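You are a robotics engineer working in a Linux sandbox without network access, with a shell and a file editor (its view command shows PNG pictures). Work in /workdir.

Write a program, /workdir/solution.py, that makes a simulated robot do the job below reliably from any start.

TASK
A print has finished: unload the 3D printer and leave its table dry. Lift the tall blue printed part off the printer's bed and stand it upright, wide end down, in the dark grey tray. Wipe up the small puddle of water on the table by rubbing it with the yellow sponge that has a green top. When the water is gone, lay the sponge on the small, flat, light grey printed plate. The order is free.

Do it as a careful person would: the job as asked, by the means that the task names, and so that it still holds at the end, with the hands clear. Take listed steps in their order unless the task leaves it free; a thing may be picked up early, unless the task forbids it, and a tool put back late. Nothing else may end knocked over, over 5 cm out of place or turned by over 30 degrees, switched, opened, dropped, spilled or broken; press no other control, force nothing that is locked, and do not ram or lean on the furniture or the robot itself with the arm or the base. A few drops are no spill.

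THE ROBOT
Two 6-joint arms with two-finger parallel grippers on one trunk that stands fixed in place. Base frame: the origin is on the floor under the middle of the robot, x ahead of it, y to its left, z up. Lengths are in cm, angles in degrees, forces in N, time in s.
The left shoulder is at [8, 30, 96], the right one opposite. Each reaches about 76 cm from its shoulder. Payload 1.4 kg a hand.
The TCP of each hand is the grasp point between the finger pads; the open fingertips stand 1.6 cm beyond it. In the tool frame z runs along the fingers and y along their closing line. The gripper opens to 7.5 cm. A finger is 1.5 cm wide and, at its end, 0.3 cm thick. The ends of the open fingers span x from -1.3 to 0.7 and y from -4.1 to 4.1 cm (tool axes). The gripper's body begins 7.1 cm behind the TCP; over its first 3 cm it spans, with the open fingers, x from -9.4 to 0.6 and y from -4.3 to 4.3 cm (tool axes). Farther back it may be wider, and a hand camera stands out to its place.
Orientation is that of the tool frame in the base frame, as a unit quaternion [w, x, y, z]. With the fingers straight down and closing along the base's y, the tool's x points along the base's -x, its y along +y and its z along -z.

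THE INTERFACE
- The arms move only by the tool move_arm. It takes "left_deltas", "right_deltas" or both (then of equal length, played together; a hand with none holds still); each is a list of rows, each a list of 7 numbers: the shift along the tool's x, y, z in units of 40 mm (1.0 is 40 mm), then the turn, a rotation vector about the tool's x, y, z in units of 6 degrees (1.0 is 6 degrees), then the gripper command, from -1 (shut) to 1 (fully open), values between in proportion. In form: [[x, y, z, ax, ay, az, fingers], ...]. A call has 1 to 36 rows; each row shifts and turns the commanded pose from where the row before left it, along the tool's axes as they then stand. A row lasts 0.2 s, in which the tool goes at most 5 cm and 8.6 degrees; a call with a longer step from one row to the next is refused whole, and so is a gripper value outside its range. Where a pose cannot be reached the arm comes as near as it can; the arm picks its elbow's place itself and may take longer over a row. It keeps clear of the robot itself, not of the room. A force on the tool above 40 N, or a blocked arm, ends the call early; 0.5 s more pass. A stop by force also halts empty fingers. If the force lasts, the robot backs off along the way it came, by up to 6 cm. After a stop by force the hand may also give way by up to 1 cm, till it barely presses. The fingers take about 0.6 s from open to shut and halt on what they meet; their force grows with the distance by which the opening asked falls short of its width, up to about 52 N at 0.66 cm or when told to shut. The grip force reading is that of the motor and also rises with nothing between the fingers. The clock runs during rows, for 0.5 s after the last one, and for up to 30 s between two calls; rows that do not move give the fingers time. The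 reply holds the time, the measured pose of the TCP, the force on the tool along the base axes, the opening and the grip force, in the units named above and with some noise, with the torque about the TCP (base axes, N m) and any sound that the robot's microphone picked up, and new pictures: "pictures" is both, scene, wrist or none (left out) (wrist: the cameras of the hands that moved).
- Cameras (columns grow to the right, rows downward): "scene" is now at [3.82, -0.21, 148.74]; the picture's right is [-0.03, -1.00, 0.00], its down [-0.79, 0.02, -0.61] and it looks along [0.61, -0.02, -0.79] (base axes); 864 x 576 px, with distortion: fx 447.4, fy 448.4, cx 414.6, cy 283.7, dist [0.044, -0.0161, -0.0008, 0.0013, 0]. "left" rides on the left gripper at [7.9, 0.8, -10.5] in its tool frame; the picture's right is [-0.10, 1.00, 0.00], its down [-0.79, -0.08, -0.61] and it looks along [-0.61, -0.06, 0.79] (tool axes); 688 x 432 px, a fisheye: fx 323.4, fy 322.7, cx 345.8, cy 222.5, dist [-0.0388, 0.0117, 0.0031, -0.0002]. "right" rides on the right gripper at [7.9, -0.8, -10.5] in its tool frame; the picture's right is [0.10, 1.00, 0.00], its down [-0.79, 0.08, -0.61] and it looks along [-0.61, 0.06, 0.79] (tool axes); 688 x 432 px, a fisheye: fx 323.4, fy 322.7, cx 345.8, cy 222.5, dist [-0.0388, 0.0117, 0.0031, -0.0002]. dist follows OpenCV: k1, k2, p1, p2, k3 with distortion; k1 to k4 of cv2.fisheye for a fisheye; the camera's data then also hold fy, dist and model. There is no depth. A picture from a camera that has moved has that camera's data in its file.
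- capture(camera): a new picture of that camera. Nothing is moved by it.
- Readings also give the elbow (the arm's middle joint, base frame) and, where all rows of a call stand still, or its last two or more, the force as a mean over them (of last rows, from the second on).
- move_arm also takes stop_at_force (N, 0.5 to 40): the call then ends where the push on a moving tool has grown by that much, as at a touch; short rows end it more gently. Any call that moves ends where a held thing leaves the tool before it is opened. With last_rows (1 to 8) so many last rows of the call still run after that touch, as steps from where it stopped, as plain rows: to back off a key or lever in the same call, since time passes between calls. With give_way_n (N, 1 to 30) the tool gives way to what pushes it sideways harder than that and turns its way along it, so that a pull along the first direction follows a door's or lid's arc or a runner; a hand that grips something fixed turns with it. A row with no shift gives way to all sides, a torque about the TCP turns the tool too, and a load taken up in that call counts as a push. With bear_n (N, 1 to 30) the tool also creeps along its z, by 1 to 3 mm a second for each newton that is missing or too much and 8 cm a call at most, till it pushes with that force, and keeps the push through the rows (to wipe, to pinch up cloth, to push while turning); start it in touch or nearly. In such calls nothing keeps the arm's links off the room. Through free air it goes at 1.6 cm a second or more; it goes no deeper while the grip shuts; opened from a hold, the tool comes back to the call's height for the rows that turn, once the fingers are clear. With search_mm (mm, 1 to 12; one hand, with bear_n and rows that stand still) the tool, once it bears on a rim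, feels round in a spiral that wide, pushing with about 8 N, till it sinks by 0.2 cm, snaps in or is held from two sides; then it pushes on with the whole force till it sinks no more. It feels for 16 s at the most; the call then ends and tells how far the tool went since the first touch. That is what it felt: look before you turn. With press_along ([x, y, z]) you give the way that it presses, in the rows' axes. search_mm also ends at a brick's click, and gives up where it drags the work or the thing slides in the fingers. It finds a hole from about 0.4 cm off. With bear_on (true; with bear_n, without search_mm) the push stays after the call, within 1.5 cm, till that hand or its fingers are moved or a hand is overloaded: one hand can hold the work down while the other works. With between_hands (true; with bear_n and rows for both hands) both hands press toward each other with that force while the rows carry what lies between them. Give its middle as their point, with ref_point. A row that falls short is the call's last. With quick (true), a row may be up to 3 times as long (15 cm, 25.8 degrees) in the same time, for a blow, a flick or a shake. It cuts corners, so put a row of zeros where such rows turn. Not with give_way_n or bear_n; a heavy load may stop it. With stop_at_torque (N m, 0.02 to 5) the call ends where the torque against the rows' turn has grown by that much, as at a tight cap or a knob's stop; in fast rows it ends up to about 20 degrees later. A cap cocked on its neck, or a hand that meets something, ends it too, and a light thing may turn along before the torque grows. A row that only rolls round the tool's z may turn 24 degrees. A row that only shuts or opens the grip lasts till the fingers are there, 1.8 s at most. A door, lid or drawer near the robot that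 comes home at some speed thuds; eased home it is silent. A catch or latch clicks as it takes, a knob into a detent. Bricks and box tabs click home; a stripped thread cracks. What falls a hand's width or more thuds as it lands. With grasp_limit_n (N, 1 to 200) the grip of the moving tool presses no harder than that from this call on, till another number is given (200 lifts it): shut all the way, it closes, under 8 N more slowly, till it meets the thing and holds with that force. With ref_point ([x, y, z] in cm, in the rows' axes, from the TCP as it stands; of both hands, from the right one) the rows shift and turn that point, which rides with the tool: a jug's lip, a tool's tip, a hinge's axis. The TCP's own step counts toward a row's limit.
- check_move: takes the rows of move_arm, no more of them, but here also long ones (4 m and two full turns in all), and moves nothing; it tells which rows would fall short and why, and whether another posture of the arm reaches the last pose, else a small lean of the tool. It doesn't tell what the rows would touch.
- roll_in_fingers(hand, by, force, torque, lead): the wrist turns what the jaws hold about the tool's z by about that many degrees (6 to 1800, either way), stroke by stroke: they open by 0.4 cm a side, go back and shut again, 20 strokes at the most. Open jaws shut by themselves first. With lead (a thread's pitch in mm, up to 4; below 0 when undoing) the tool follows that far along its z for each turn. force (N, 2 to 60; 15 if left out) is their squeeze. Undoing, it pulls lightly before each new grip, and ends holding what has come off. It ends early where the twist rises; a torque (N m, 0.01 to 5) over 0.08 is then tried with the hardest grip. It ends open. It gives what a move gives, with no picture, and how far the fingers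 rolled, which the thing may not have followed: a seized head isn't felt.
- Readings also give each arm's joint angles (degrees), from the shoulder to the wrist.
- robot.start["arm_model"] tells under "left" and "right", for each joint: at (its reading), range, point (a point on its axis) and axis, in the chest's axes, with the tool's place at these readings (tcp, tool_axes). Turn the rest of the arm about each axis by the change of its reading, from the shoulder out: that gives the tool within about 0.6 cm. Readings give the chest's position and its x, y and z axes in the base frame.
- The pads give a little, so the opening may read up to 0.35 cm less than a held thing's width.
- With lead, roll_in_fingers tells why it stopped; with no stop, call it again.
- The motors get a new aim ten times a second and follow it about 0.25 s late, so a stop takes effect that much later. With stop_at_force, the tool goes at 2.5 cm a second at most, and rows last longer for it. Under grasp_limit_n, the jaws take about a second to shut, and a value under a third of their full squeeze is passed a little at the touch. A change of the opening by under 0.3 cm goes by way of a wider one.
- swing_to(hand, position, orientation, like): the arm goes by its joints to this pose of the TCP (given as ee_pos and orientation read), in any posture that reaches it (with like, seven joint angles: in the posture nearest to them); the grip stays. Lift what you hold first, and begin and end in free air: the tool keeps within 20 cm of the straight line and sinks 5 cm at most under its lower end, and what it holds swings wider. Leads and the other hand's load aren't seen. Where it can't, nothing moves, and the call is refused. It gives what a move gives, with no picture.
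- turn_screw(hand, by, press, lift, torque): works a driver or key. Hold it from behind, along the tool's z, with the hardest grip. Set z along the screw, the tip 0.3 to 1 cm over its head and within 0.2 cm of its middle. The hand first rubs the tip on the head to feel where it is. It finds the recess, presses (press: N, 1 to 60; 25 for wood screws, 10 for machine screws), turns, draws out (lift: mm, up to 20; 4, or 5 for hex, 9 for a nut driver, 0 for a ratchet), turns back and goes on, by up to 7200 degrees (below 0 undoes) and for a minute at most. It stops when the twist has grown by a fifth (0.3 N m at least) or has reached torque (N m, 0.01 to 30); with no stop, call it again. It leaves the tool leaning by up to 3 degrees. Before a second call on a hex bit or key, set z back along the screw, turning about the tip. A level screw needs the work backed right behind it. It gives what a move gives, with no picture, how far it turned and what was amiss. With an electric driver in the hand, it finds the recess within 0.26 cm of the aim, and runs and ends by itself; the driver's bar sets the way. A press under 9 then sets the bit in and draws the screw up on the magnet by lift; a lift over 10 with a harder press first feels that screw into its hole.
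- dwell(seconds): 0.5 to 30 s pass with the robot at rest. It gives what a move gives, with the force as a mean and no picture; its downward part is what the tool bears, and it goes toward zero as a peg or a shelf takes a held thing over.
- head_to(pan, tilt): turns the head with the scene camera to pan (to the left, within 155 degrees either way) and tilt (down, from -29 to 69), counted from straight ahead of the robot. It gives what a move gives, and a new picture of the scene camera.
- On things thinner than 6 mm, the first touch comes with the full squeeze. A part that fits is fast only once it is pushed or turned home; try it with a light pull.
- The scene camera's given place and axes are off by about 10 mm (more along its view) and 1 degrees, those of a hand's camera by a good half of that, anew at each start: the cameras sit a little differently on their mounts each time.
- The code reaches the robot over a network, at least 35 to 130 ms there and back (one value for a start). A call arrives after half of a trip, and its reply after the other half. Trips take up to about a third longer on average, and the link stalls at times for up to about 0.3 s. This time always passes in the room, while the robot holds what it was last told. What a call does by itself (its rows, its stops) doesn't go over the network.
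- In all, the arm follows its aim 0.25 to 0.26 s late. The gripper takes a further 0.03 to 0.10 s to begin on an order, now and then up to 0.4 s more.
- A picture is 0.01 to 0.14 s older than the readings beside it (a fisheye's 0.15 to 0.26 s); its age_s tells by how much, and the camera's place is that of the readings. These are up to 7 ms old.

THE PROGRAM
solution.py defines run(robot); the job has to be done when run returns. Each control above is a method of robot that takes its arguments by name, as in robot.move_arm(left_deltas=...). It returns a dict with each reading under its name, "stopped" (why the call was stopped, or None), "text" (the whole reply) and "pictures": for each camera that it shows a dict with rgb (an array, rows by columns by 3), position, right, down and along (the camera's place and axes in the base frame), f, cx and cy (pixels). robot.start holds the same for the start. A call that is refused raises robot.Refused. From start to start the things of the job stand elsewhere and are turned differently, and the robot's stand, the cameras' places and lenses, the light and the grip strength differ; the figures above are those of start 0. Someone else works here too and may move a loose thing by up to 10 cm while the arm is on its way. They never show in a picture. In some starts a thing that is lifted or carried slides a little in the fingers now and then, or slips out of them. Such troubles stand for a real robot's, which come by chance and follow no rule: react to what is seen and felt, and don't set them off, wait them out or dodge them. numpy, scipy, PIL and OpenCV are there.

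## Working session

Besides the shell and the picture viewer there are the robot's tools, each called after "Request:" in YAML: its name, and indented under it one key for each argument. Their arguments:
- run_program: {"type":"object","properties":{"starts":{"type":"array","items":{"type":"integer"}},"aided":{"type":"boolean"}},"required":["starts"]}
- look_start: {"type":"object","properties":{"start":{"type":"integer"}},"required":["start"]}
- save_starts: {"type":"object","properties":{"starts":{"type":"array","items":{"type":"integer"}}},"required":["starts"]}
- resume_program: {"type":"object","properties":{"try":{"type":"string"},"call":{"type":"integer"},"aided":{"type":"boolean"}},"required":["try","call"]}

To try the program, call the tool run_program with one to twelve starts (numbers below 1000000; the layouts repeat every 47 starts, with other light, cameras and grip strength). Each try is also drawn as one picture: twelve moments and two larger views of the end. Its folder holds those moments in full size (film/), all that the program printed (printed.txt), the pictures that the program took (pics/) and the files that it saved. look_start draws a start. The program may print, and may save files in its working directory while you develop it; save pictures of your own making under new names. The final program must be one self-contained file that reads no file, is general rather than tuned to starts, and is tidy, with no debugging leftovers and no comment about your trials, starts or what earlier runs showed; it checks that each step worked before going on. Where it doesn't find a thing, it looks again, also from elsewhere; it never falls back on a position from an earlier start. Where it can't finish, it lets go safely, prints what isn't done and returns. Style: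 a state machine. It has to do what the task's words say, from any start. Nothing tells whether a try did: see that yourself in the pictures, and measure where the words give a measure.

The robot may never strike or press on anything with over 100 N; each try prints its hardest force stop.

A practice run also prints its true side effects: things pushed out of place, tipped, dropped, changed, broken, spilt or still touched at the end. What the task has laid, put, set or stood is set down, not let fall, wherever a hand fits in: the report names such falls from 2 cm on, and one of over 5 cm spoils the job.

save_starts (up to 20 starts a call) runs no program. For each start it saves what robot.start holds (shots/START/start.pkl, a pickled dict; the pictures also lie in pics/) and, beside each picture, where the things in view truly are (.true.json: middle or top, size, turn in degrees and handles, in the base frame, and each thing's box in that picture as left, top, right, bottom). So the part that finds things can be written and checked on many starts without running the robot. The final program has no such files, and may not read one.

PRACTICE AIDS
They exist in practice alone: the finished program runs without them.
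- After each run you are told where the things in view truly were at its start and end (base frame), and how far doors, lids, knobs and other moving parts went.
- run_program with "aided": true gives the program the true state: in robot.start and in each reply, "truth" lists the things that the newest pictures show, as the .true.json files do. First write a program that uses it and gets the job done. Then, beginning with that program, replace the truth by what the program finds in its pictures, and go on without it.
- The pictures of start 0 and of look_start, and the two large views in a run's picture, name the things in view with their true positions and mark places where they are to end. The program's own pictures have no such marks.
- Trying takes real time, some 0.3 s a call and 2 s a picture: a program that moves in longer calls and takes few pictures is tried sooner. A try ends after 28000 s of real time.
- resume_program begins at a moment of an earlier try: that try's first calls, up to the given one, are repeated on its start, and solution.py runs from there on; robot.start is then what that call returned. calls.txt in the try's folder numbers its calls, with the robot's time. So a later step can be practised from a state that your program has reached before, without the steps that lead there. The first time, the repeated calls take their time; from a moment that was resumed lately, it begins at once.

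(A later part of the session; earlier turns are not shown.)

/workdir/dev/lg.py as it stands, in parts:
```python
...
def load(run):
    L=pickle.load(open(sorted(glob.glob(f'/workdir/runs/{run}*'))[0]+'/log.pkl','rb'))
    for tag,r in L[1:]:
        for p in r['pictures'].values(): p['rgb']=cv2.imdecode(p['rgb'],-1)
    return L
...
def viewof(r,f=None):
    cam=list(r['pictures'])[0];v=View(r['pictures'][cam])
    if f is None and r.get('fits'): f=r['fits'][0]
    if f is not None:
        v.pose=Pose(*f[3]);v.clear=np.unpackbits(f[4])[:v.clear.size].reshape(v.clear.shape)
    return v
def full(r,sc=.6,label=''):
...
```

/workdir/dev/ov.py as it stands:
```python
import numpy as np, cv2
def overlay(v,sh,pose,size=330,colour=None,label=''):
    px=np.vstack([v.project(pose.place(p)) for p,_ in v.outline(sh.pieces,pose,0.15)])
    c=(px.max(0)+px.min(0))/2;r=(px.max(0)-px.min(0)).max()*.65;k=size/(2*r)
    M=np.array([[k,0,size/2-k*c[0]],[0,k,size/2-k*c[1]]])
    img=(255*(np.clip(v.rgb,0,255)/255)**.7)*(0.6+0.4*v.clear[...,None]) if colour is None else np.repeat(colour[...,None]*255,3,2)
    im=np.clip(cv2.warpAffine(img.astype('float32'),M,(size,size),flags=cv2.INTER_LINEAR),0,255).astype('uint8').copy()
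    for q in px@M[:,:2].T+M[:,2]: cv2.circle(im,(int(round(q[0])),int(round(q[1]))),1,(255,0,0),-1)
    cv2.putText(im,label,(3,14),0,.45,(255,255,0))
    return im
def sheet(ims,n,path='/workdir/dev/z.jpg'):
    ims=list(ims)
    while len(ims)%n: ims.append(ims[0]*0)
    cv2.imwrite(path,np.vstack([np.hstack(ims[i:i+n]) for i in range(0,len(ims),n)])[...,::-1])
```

```bash
cd /workdir/dev; grep -n "GRASP_SPONGE" -A22 ../runs/008_start9/trace.txt | cut -c1-180 | head -40; python3 - <<'E'
from lg import *
ims=[]
L=load('008_start9')
ks=[k for k,(t,r) in enumerate(L) if t=='GRASP_SPONGE' and r['pictures']][:3]
ims+=[full(L[k][1],.58,f'9 #{k}') for k in ks]
for run in('008_start3','008_start8','008_start5'):
    L=load(run)
    ks=[k for k,(t,r) in enumerate(L) if t=='LAY_SPONGE' and r['pictures']][:1]
    ims+=[full(L[k][1],.58,f'{run} #{k}') for k in ks]
sheet(ims,3)
E
```

```text
364:== GRASP_SPONGE
365-  #188 t=272.9 r n=18 d=31.9 at=[ 53.77 -36.51 100.5 ] hd=60 lean=41.6 w=7.49 F=[-10.5, 5.2, -3.9]  
366-  #189 t=273.6 r n=1 d=0.0 at=[ 53.82 -36.36 100.49] hd=61 lean=41.6 w=7.49 F=[-6.4, 1.8, -2.4] PIC 
367-    fit sponge hand: mid [ 56.68 -31.94  91.95] yaw 77 tilt [-1.4 -0. ] agr 0.88/1.00 truth [57.0, -31.5, 91.6]  
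368-  #190 t=275.5 r n=5 d=3.4 at=[ 54.63 -35.71  96.35] hd=61 lean=45.4 w=7.49 F=[10.4, -4.0, 3.0]  
369-  #191 t=276.5 r n=2 d=0.9 at=[ 54.57 -35.54  96.92] hd=61 lean=46.0 w=7.49 F=[9.8, -5.0, 2.7]  
370-  #192 t=277.3 r n=1 d=0.0 at=[ 54.58 -35.57  97.07] hd=61 lean=46.0 w=7.49 F=[6.1, -2.2, 1.6] PIC 
371-    fit sponge hand: mid [ 59.27 -29.21  89.53] yaw 170 tilt [14.2 -1.5] agr 0.74/1.00 truth [57.0, -31.5, 91.6]  
372-  #193 t=285.4 r n=36 d=6.2 at=[ 55.96 -29.44  96.98] hd=0 lean=35.3 w=7.49 F=[-3.1, -0.9, 0.5]  
373-  #194 t=287.1 r n=6 d=1.1 at=[ 56.11 -28.48  96.75] hd=-10 lean=33.3 w=7.49 F=[-9.5, -1.2, -2.6]  
374-  #195 t=288.2 r n=2 d=1.0 at=[ 56.11 -28.23  95.84] hd=-11 lean=31.9 w=7.49 F=[-9.8, -1.2, -3.0]  
375-  #196 t=288.9 r n=1 d=0.0 at=[ 56.11 -28.24  95.85] hd=-11 lean=31.9 w=7.49 F=[-5.7, -1.6, -1.3] PIC 
376-    fit sponge hand: mid [ 60.34 -29.78  90.03] yaw 170 tilt [2.1 5.4] agr 0.67/1.00 truth [57.0, -31.5, 91.6]  
377-  #197 t=291.4 r n=9 d=6.4 at=[ 60.2  -29.29  93.36] hd=-10 lean=33.3 w=7.49 F=[-11.1, 1.5, 3.9]  
378-  #198 t=292.7 r n=3 d=2.3 at=[ 60.86 -29.64  92.85] hd=-11 lean=34.7 w=7.49 F=[-2.6, 2.6, 10.8]  
379-  #199 t=294.1 r n=3 d=1.8 at=[ 60.97 -29.77  92.55] hd=-11 lean=34.8 w=7.49 F=[-10.3, 3.0, 9.8]  
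380-  #200 t=295.3 r n=3 d=1.6 at=[ 60.91 -29.86  92.36] hd=-10 lean=34.4 w=7.49 F=[-3.5, 2.1, 14.9]  
381-  #201 t=300.7 r n=8 d=0.0 at=[ 60.94 -30.52  92.37] hd=-11 lean=34.6 w=2.81 F=[-8.0, 1.5, 13.0]  
382-  #202 t=302.9 r n=4 d=6.0 at=[ 60.25 -30.38  93.77] hd=-10 lean=28.1 w=2.14 F=[0.4, 0.2, 3.5]  
383-  #203 t=303.7 r n=1 d=0.0 at=[ 60.34 -30.17  93.58] hd=-10 lean=28.1 w=1.9 F=[-9.8, 0.5, 1.2] PIC 
384-    fit sponge hand: NONE of 1 truth [60.2, -32.4, 91.9]  
385-    held at [2.82 0.03 2.82] lean 34.4
386-== CHECK_WATER
--
464:== GRASP_SPONGE
465-  #242 t=377.0 r n=23 d=36.0 at=[ 47.4  -15.07 100.08] hd=-265 lean=45.8 w=7.46 F=[-8.5, -0.3, -3.3]  
466-  #243 t=377.7 r n=1 d=0.0 at=[ 47.4  -15.06 100.09] hd=-265 lean=45.9 w=7.46 F=[-5.8, -1.3, -2.3] PIC 
467-    fit sponge hand: mid [45.14 -2.72 89.55] yaw -163 tilt [10.4 -0.5] agr 0.70/1.00 truth [45.5, -8.1, 93.0]  
468-  #244 t=380.9 r n=12 d=12.6 at=[ 39.07  -4.32 100.78] hd=17 lean=32.0 w=7.46 F=[-2.2, -3.2, -2.1]  
469-  #245 t=381.7 r n=1 d=0.0 at=[ 39.07  -4.32 100.79] hd=17 lean=32.0 w=7.46 F=[-2.5, -3.2, -1.9] PIC 
470-    fit sponge hand: NONE of 1 truth [45.5, -8.1, 93.0]  
471:GRASP_SPONGE failed: the hand camera does not see the sponge
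472-== RECOVER
473-  #246 t=383.1 r n=4 d=0.0 at=[ 39.07  -4.31 100.8 ] hd=17 lean=32.0 w=7.46 F=[-2.6, -3.5, -2.5]  
474-  #247 t=384.9 r n=6 d=9.8 at=[ 35.13  -5.4  108.98] hd=17 lean=30.9 w=7.46 F=[-2.1, -3.7, -6.2]  
475-  #248 t=387.3 r n=9 d=28.2 at=[ 33.87 -32.87 103.54] hd=-0 lean=40.4 w=7.46 F=[3.0, 0.5, 2.2]  
476-== SURVEY
477-  #249 t=389.6 r n=9 d=25.3 at=[ 21.12 -55.77 102.78] hd=-59 lean=20.7 w=7.46 F=[-1.8, 3.6, -3.5]  
478-  #250 t=390.9 head_to {'pan': 0, 'tilt': 47}
479-    fit blue part head: NONE of 3 truth [59.1, 5.3, 94.6] 36.0 81
```

View /workdir/dev/z.jpg

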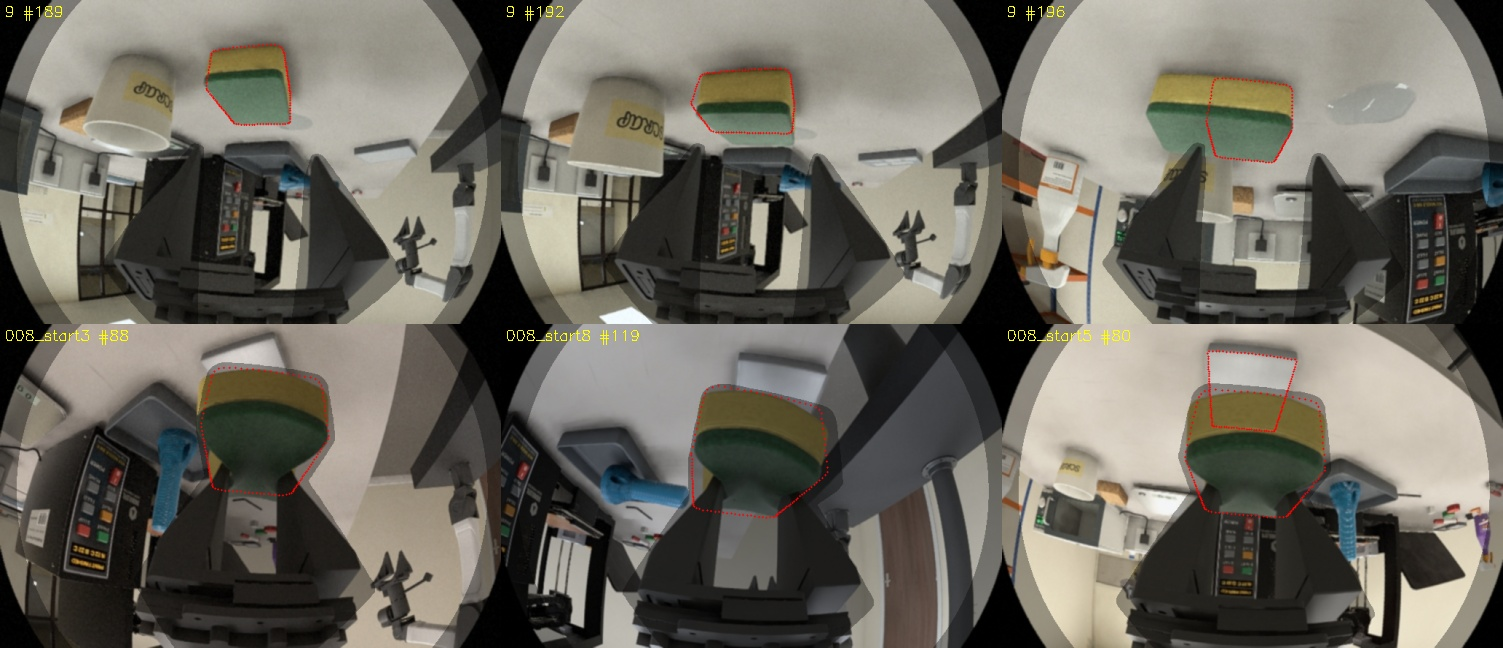

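```bash
cd /workdir/dev; grep -n "== SET_PART" -A48 ../runs/008_start6/trace.txt | cut -c1-150 | grep -v "n=1 d=0.0" | head -64; python3 - <<'E'
from lg import *
L=load('008_start9')
for k in (189,192,196):
    v=viewof(L[k][1]);r,g,b=cv2.split(v.tone);d=g-np.maximum(r,b)
    col=345
    print(k,[(y,round(float(d[y,col]),2)) for y in range(120,220,7)])
E
```

```text
50:== SET_PART
52-    fit blue part hand: mid [ 64.6   29.18 109.42] yaw -1 tilt [-0.4  0.6] agr 0.96/0.73 truth [64.6, 29.1, 109.7] -88.0 1
53-  #32 t=48.6 head_to {'pan': 0, 'tilt': 47}
54-    fit blue part head: NONE of 1 truth [64.6, 29.1, 109.7] -88.0 1
55-    fit tray head: mid [66.91  7.25 91.4 ] yaw 96 tilt [-0. -0.] agr 0.90/1.00 truth [65.7, 7.6, 91.4] 96.0 0
56-  #33 t=50.5 l n=4 d=6.1 at=[ 64.65  29.19 109.81] hd=-1 lean=97.1 w=3.04 F=[1.2, -0.7, 2.7]  
57-  #34 t=53.7 l n=13 d=22.1 at=[ 69.53   8.2  107.72] hd=9 lean=84.8 w=3.04 F=[-11.8, 5.2, -3.9]  
59-    fit blue part hand: mid [ 68.11   7.93 102.73] yaw 9 tilt [-1.7 11.4] agr 0.97/0.73 truth [68.5, 8.2, 102.8] -76.0 11
60-  #36 t=55.8 head_to {'pan': 0, 'tilt': 47}
61-    fit blue part head: NONE of 1 truth [68.5, 8.2, 102.8] -76.0 11
62-    fit tray head: mid [66.89  7.38 91.4 ] yaw 95 tilt [-0. -0.] agr 0.88/0.47 truth [65.7, 7.6, 91.4] 96.0 0
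63-  #37 t=57.9 l n=6 d=1.5 at=[ 70.02   6.88 105.12] hd=0 lean=83.1 w=3.04 F=[12.2, -7.7, 1.3]  
64-  #38 t=58.9 l n=2 d=1.5 at=[ 69.81   7.46 106.26] hd=-0 lean=84.0 w=3.04 F=[6.1, -3.2, 0.1]  
65-  #39 t=59.6 l n=1 d=0.6 at=[ 69.76   7.55 105.67] hd=-0 lean=83.8 w=3.04 F=[2.0, -1.9, -0.7]  
66-  #40 t=60.5 l n=1 d=0.6 at=[ 69.73   7.48 105.58] hd=-1 lean=84.4 w=3.04 F=[9.9, -5.9, -0.1]  
67-  #41 t=61.3 l n=1 d=0.6 at=[ 69.75   7.58 105.27] hd=-0 lean=84.6 w=3.04 F=[3.5, -2.4, 0.4]  
68-  #42 t=62.1 l n=1 d=0.6 at=[ 69.71   7.57 104.86] hd=-0 lean=84.7 w=3.04 F=[2.8, -2.0, 0.5]  
69-  #43 t=62.9 l n=1 d=0.6 at=[ 69.72   7.57 104.75] hd=-0 lean=85.1 w=3.04 F=[2.5, -1.6, 0.1]  
70-  #44 t=63.7 l n=1 d=0.6 at=[ 69.73   7.62 104.51] hd=-1 lean=85.5 w=3.04 F=[3.3, -1.5, 1.6]  
71-    touch 2.00 above expected, height_error -0.30
72-  #45 t=65.1 l n=4 d=6.0 at=[ 69.85   7.56 108.33] hd=-0 lean=84.1 w=3.04 F=[-7.1, 3.5, -4.4]  
73-SET_PART failed: the part came to rest above the tray's floor
74-== RECOVER
75:== SET_PART
77-    fit blue part hand: mid [ 68.29   7.55 103.43] yaw -1 tilt [-0.2 12.7] agr 0.96/0.73 truth [68.5, 7.5, 103.4] -86.0 12
78-  #47 t=67.1 head_to {'pan': 0, 'tilt': 47}
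79-    fit blue part head: NONE of 1 truth [68.5, 7.5, 103.4] -86.0 12
80-    fit tray head: mid [66.91  7.37 91.4 ] yaw 95 tilt [-0. -0.] agr 0.87/0.61 truth [65.7, 7.6, 91.4] 96.0 0
81-  #48 t=68.6 l n=3 d=1.9 at=[ 69.87   7.46 107.34] hd=-1 lean=85.2 w=3.04 F=[5.1, -2.1, 0.5]  
82-  #49 t=69.6 l n=2 d=0.8 at=[ 69.81   7.38 106.96] hd=-0 lean=85.5 w=3.04 F=[4.1, -1.6, 0.2]  
83-  #50 t=70.4 l n=1 d=0.6 at=[ 69.81   7.39 106.6 ] hd=-0 lean=85.6 w=3.04 F=[-0.6, 0.2, 0.2]  
84-  #51 t=71.2 l n=1 d=0.6 at=[ 69.8   7.4 106.3] hd=-0 lean=85.8 w=3.04 F=[3.8, -1.8, 1.9]  
85-  #52 t=72.0 l n=1 d=0.6 at=[ 69.75   7.41 105.91] hd=-0 lean=85.9 w=3.04 F=[0.9, -0.6, 1.8]  
86-  #53 t=72.7 l n=1 d=0.6 at=[ 69.73   7.43 105.48] hd=-0 lean=86.1 w=3.04 F=[1.0, -0.5, 0.4]  
87-  #54 t=73.5 l n=1 d=0.6 at=[ 69.75   7.44 104.89] hd=-0 lean=86.1 w=3.04 F=[0.1, 0.2, 2.7]  
88-  #55 t=74.3 l n=1 d=0.6 at=[ 69.68   7.44 104.33] hd=-0 lean=86.1 w=3.04 F=[0.4, 0.1, 1.2]  
89-  #56 t=75.1 l n=1 d=0.6 at=[ 69.68   7.42 103.67] hd=-0 lean=86.1 w=3.04 F=[0.7, 0.1, 1.7]  
90-  #57 t=75.9 l n=1 d=0.6 at=[ 69.75   7.47 103.1 ] hd=-0 lean=86.1 w=3.04 F=[0.0, 0.3, 2.5]  
91-  #58 t=76.7 l n=1 d=0.6 at=[ 69.75   7.41 102.67] hd=-0 lean=86.4 w=3.04 F=[0.0, -0.6, 1.2]  
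92-  #59 t=77.5 l n=1 d=0.6 at=[ 69.77   7.35 102.63] hd=-0 lean=87.1 w=3.04 F=[-0.3, 1.1, 1.8]  
93-    touch 0.09 above expected, height_error -0.30
94-  #60 t=79.1 l n=4 d=0.0 at=[ 69.84   7.43 102.61] hd=-0 lean=87.1 w=4.06 F=[-2.1, 0.8, 0.8]  
95-  #61 t=80.7 l n=4 d=0.0 at=[ 69.82   7.39 102.6 ] hd=-0 lean=87.0 w=7.45 F=[-2.6, 1.6, 1.6]  
96-  #62 t=82.9 l n=8 d=12.5 at=[ 59.22   7.31 107.33] hd=-0 lean=86.1 w=7.45 F=[8.2, -4.5, -0.2]  
97-  #63 t=85.9 l n=12 d=35.8 at=[ 33.61  32.72 102.66] hd=0 lean=40.4 w=7.45 F=[3.7, -2.1, -0.4]  
98-    held at [11.99 -0.01 -1.84] lean 96.9
99-== SURVEY
100-  #64 t=88.3 l n=9 d=25.4 at=[ 21.11  55.97 103.32] hd=59 lean=20.6 w=7.45 F=[-0.5, -5.8, -5.1]  
101-  #65 t=89.3 head_to {'pan': 0, 'tilt': 47}
102-    fit blue part head: mid [68.7   7.12 96.9 ] yaw 0 tilt [ 0. -0.] agr 0.84/1.00 truth [67.3, 7.4, 97.3] -82.0 0
103-    fit sponge head: mid [ 53.13 -32.09  91.6 ] yaw 66 tilt [ 0. -0.] agr 0.93/1.00 truth [53.0, -31.7, 91.6]  
104-    fit tray head: mid [66.89  7.26 91.4 ] yaw 96 tilt [-0.  0.] agr 0.88/0.80 truth [65.7, 7.6, 91.4] 96.0 0
105-    fit plate head: mid [44.41 -2.47 90.7 ] yaw 81 tilt [-0.  0.] agr 0.94/1.00 truth [43.9, -2.3, 90.7] 82.0 0
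106-    water (array([ 57.3 , -15.21,  90.  ]), 25.6875) ['the table is still wet', 'the sponge does not lie on the plate'] headcorr [0. 0. 0.] [0. 0.
107-== GRASP_SPONGE
108-  #66 t=94.1 r n=17 d=29.0 at=[ 50.28 -37.54 101.38] hd=57 lean=33.7 w=7.49 F=[-8.5, 3.3, -4.8]  
110-    fit sponge hand: mid [ 52.93 -32.98  92.18] yaw 66 tilt [-5.9 -1.6] agr 0.94/1.00 truth [53.0, -31.7, 91.6]  
111-  #68 t=96.8 r n=5 d=3.7 at=[ 50.99 -36.22  97.22] hd=59 lean=37.7 w=7.49 F=[-0.4, 0.2, -1.5]  
112-  #69 t=97.8 r n=2 d=0.8 at=[ 51.14 -36.26  97.93] hd=58 lean=38.0 w=7.49 F=[6.2, -3.0, 0.8]  
114-    fit sponge hand: mid [ 52.97 -32.66  91.99] yaw 67 tilt [-5. -2.] agr 0.83/1.00 truth [53.0, -31.7, 91.6]  
115-  #71 t=101.0 r n=8 d=6.2 at=[ 53.1  -32.65  94.44] hd=59 lean=37.3 w=7.49 F=[-4.2, 0.9, 0.5]  
116-  #72 t=102.0 r n=2 d=1.4 at=[ 52.95 -32.77  93.03] hd=58 lean=35.7 w=7.49 F=[1.7, -0.1, 1.4]  
117-  #73 t=106.8 r n=8 d=0.0 at=[ 53.05 -32.65  92.92] hd=58 lean=35.9 w=3.86 F=[2.1, -1.1, 1.9]  
118-  #74 t=108.7 r n=4 d=6.0 at=[ 52.93 -32.79  98.78] hd=58 lean=35.4 w=3.9 F=[0.9, -0.3, 0.2]  
189 [(120, 0.22), (127, 0.19), (134, 0.19), (141, 0.18), (148, 0.13), (155, 0.16), (162, 0.16), (169, -0.0), (176, 0.0), (183, -0.01), (190, -0.01), (197, -0.03), (204, -0.06), (211, -0.07), (218, -0.07)]
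192 [(120, -0.15), (127, -0.16), (134, -0.05), (141, 0.48), (148, 0.47), (155, 0.16), (162, 0.14), (169, 0.13), (176, 0.12), (183, 0.1), (190, 0.08), (197, -0.02), (204, -0.04), (211, -0.05), (218, -0.05)]
196 [(120, -0.11), (127, -0.1), (134, -0.1), (141, -0.09), (148, 0.45), (155, 0.4), (162, 0.23), (169, 0.2), (176, 0.2), (183, 0.17), (190, 0.17), (197, 0.14), (204, 0.15), (211, 0.15), (218, -0.01)]
```

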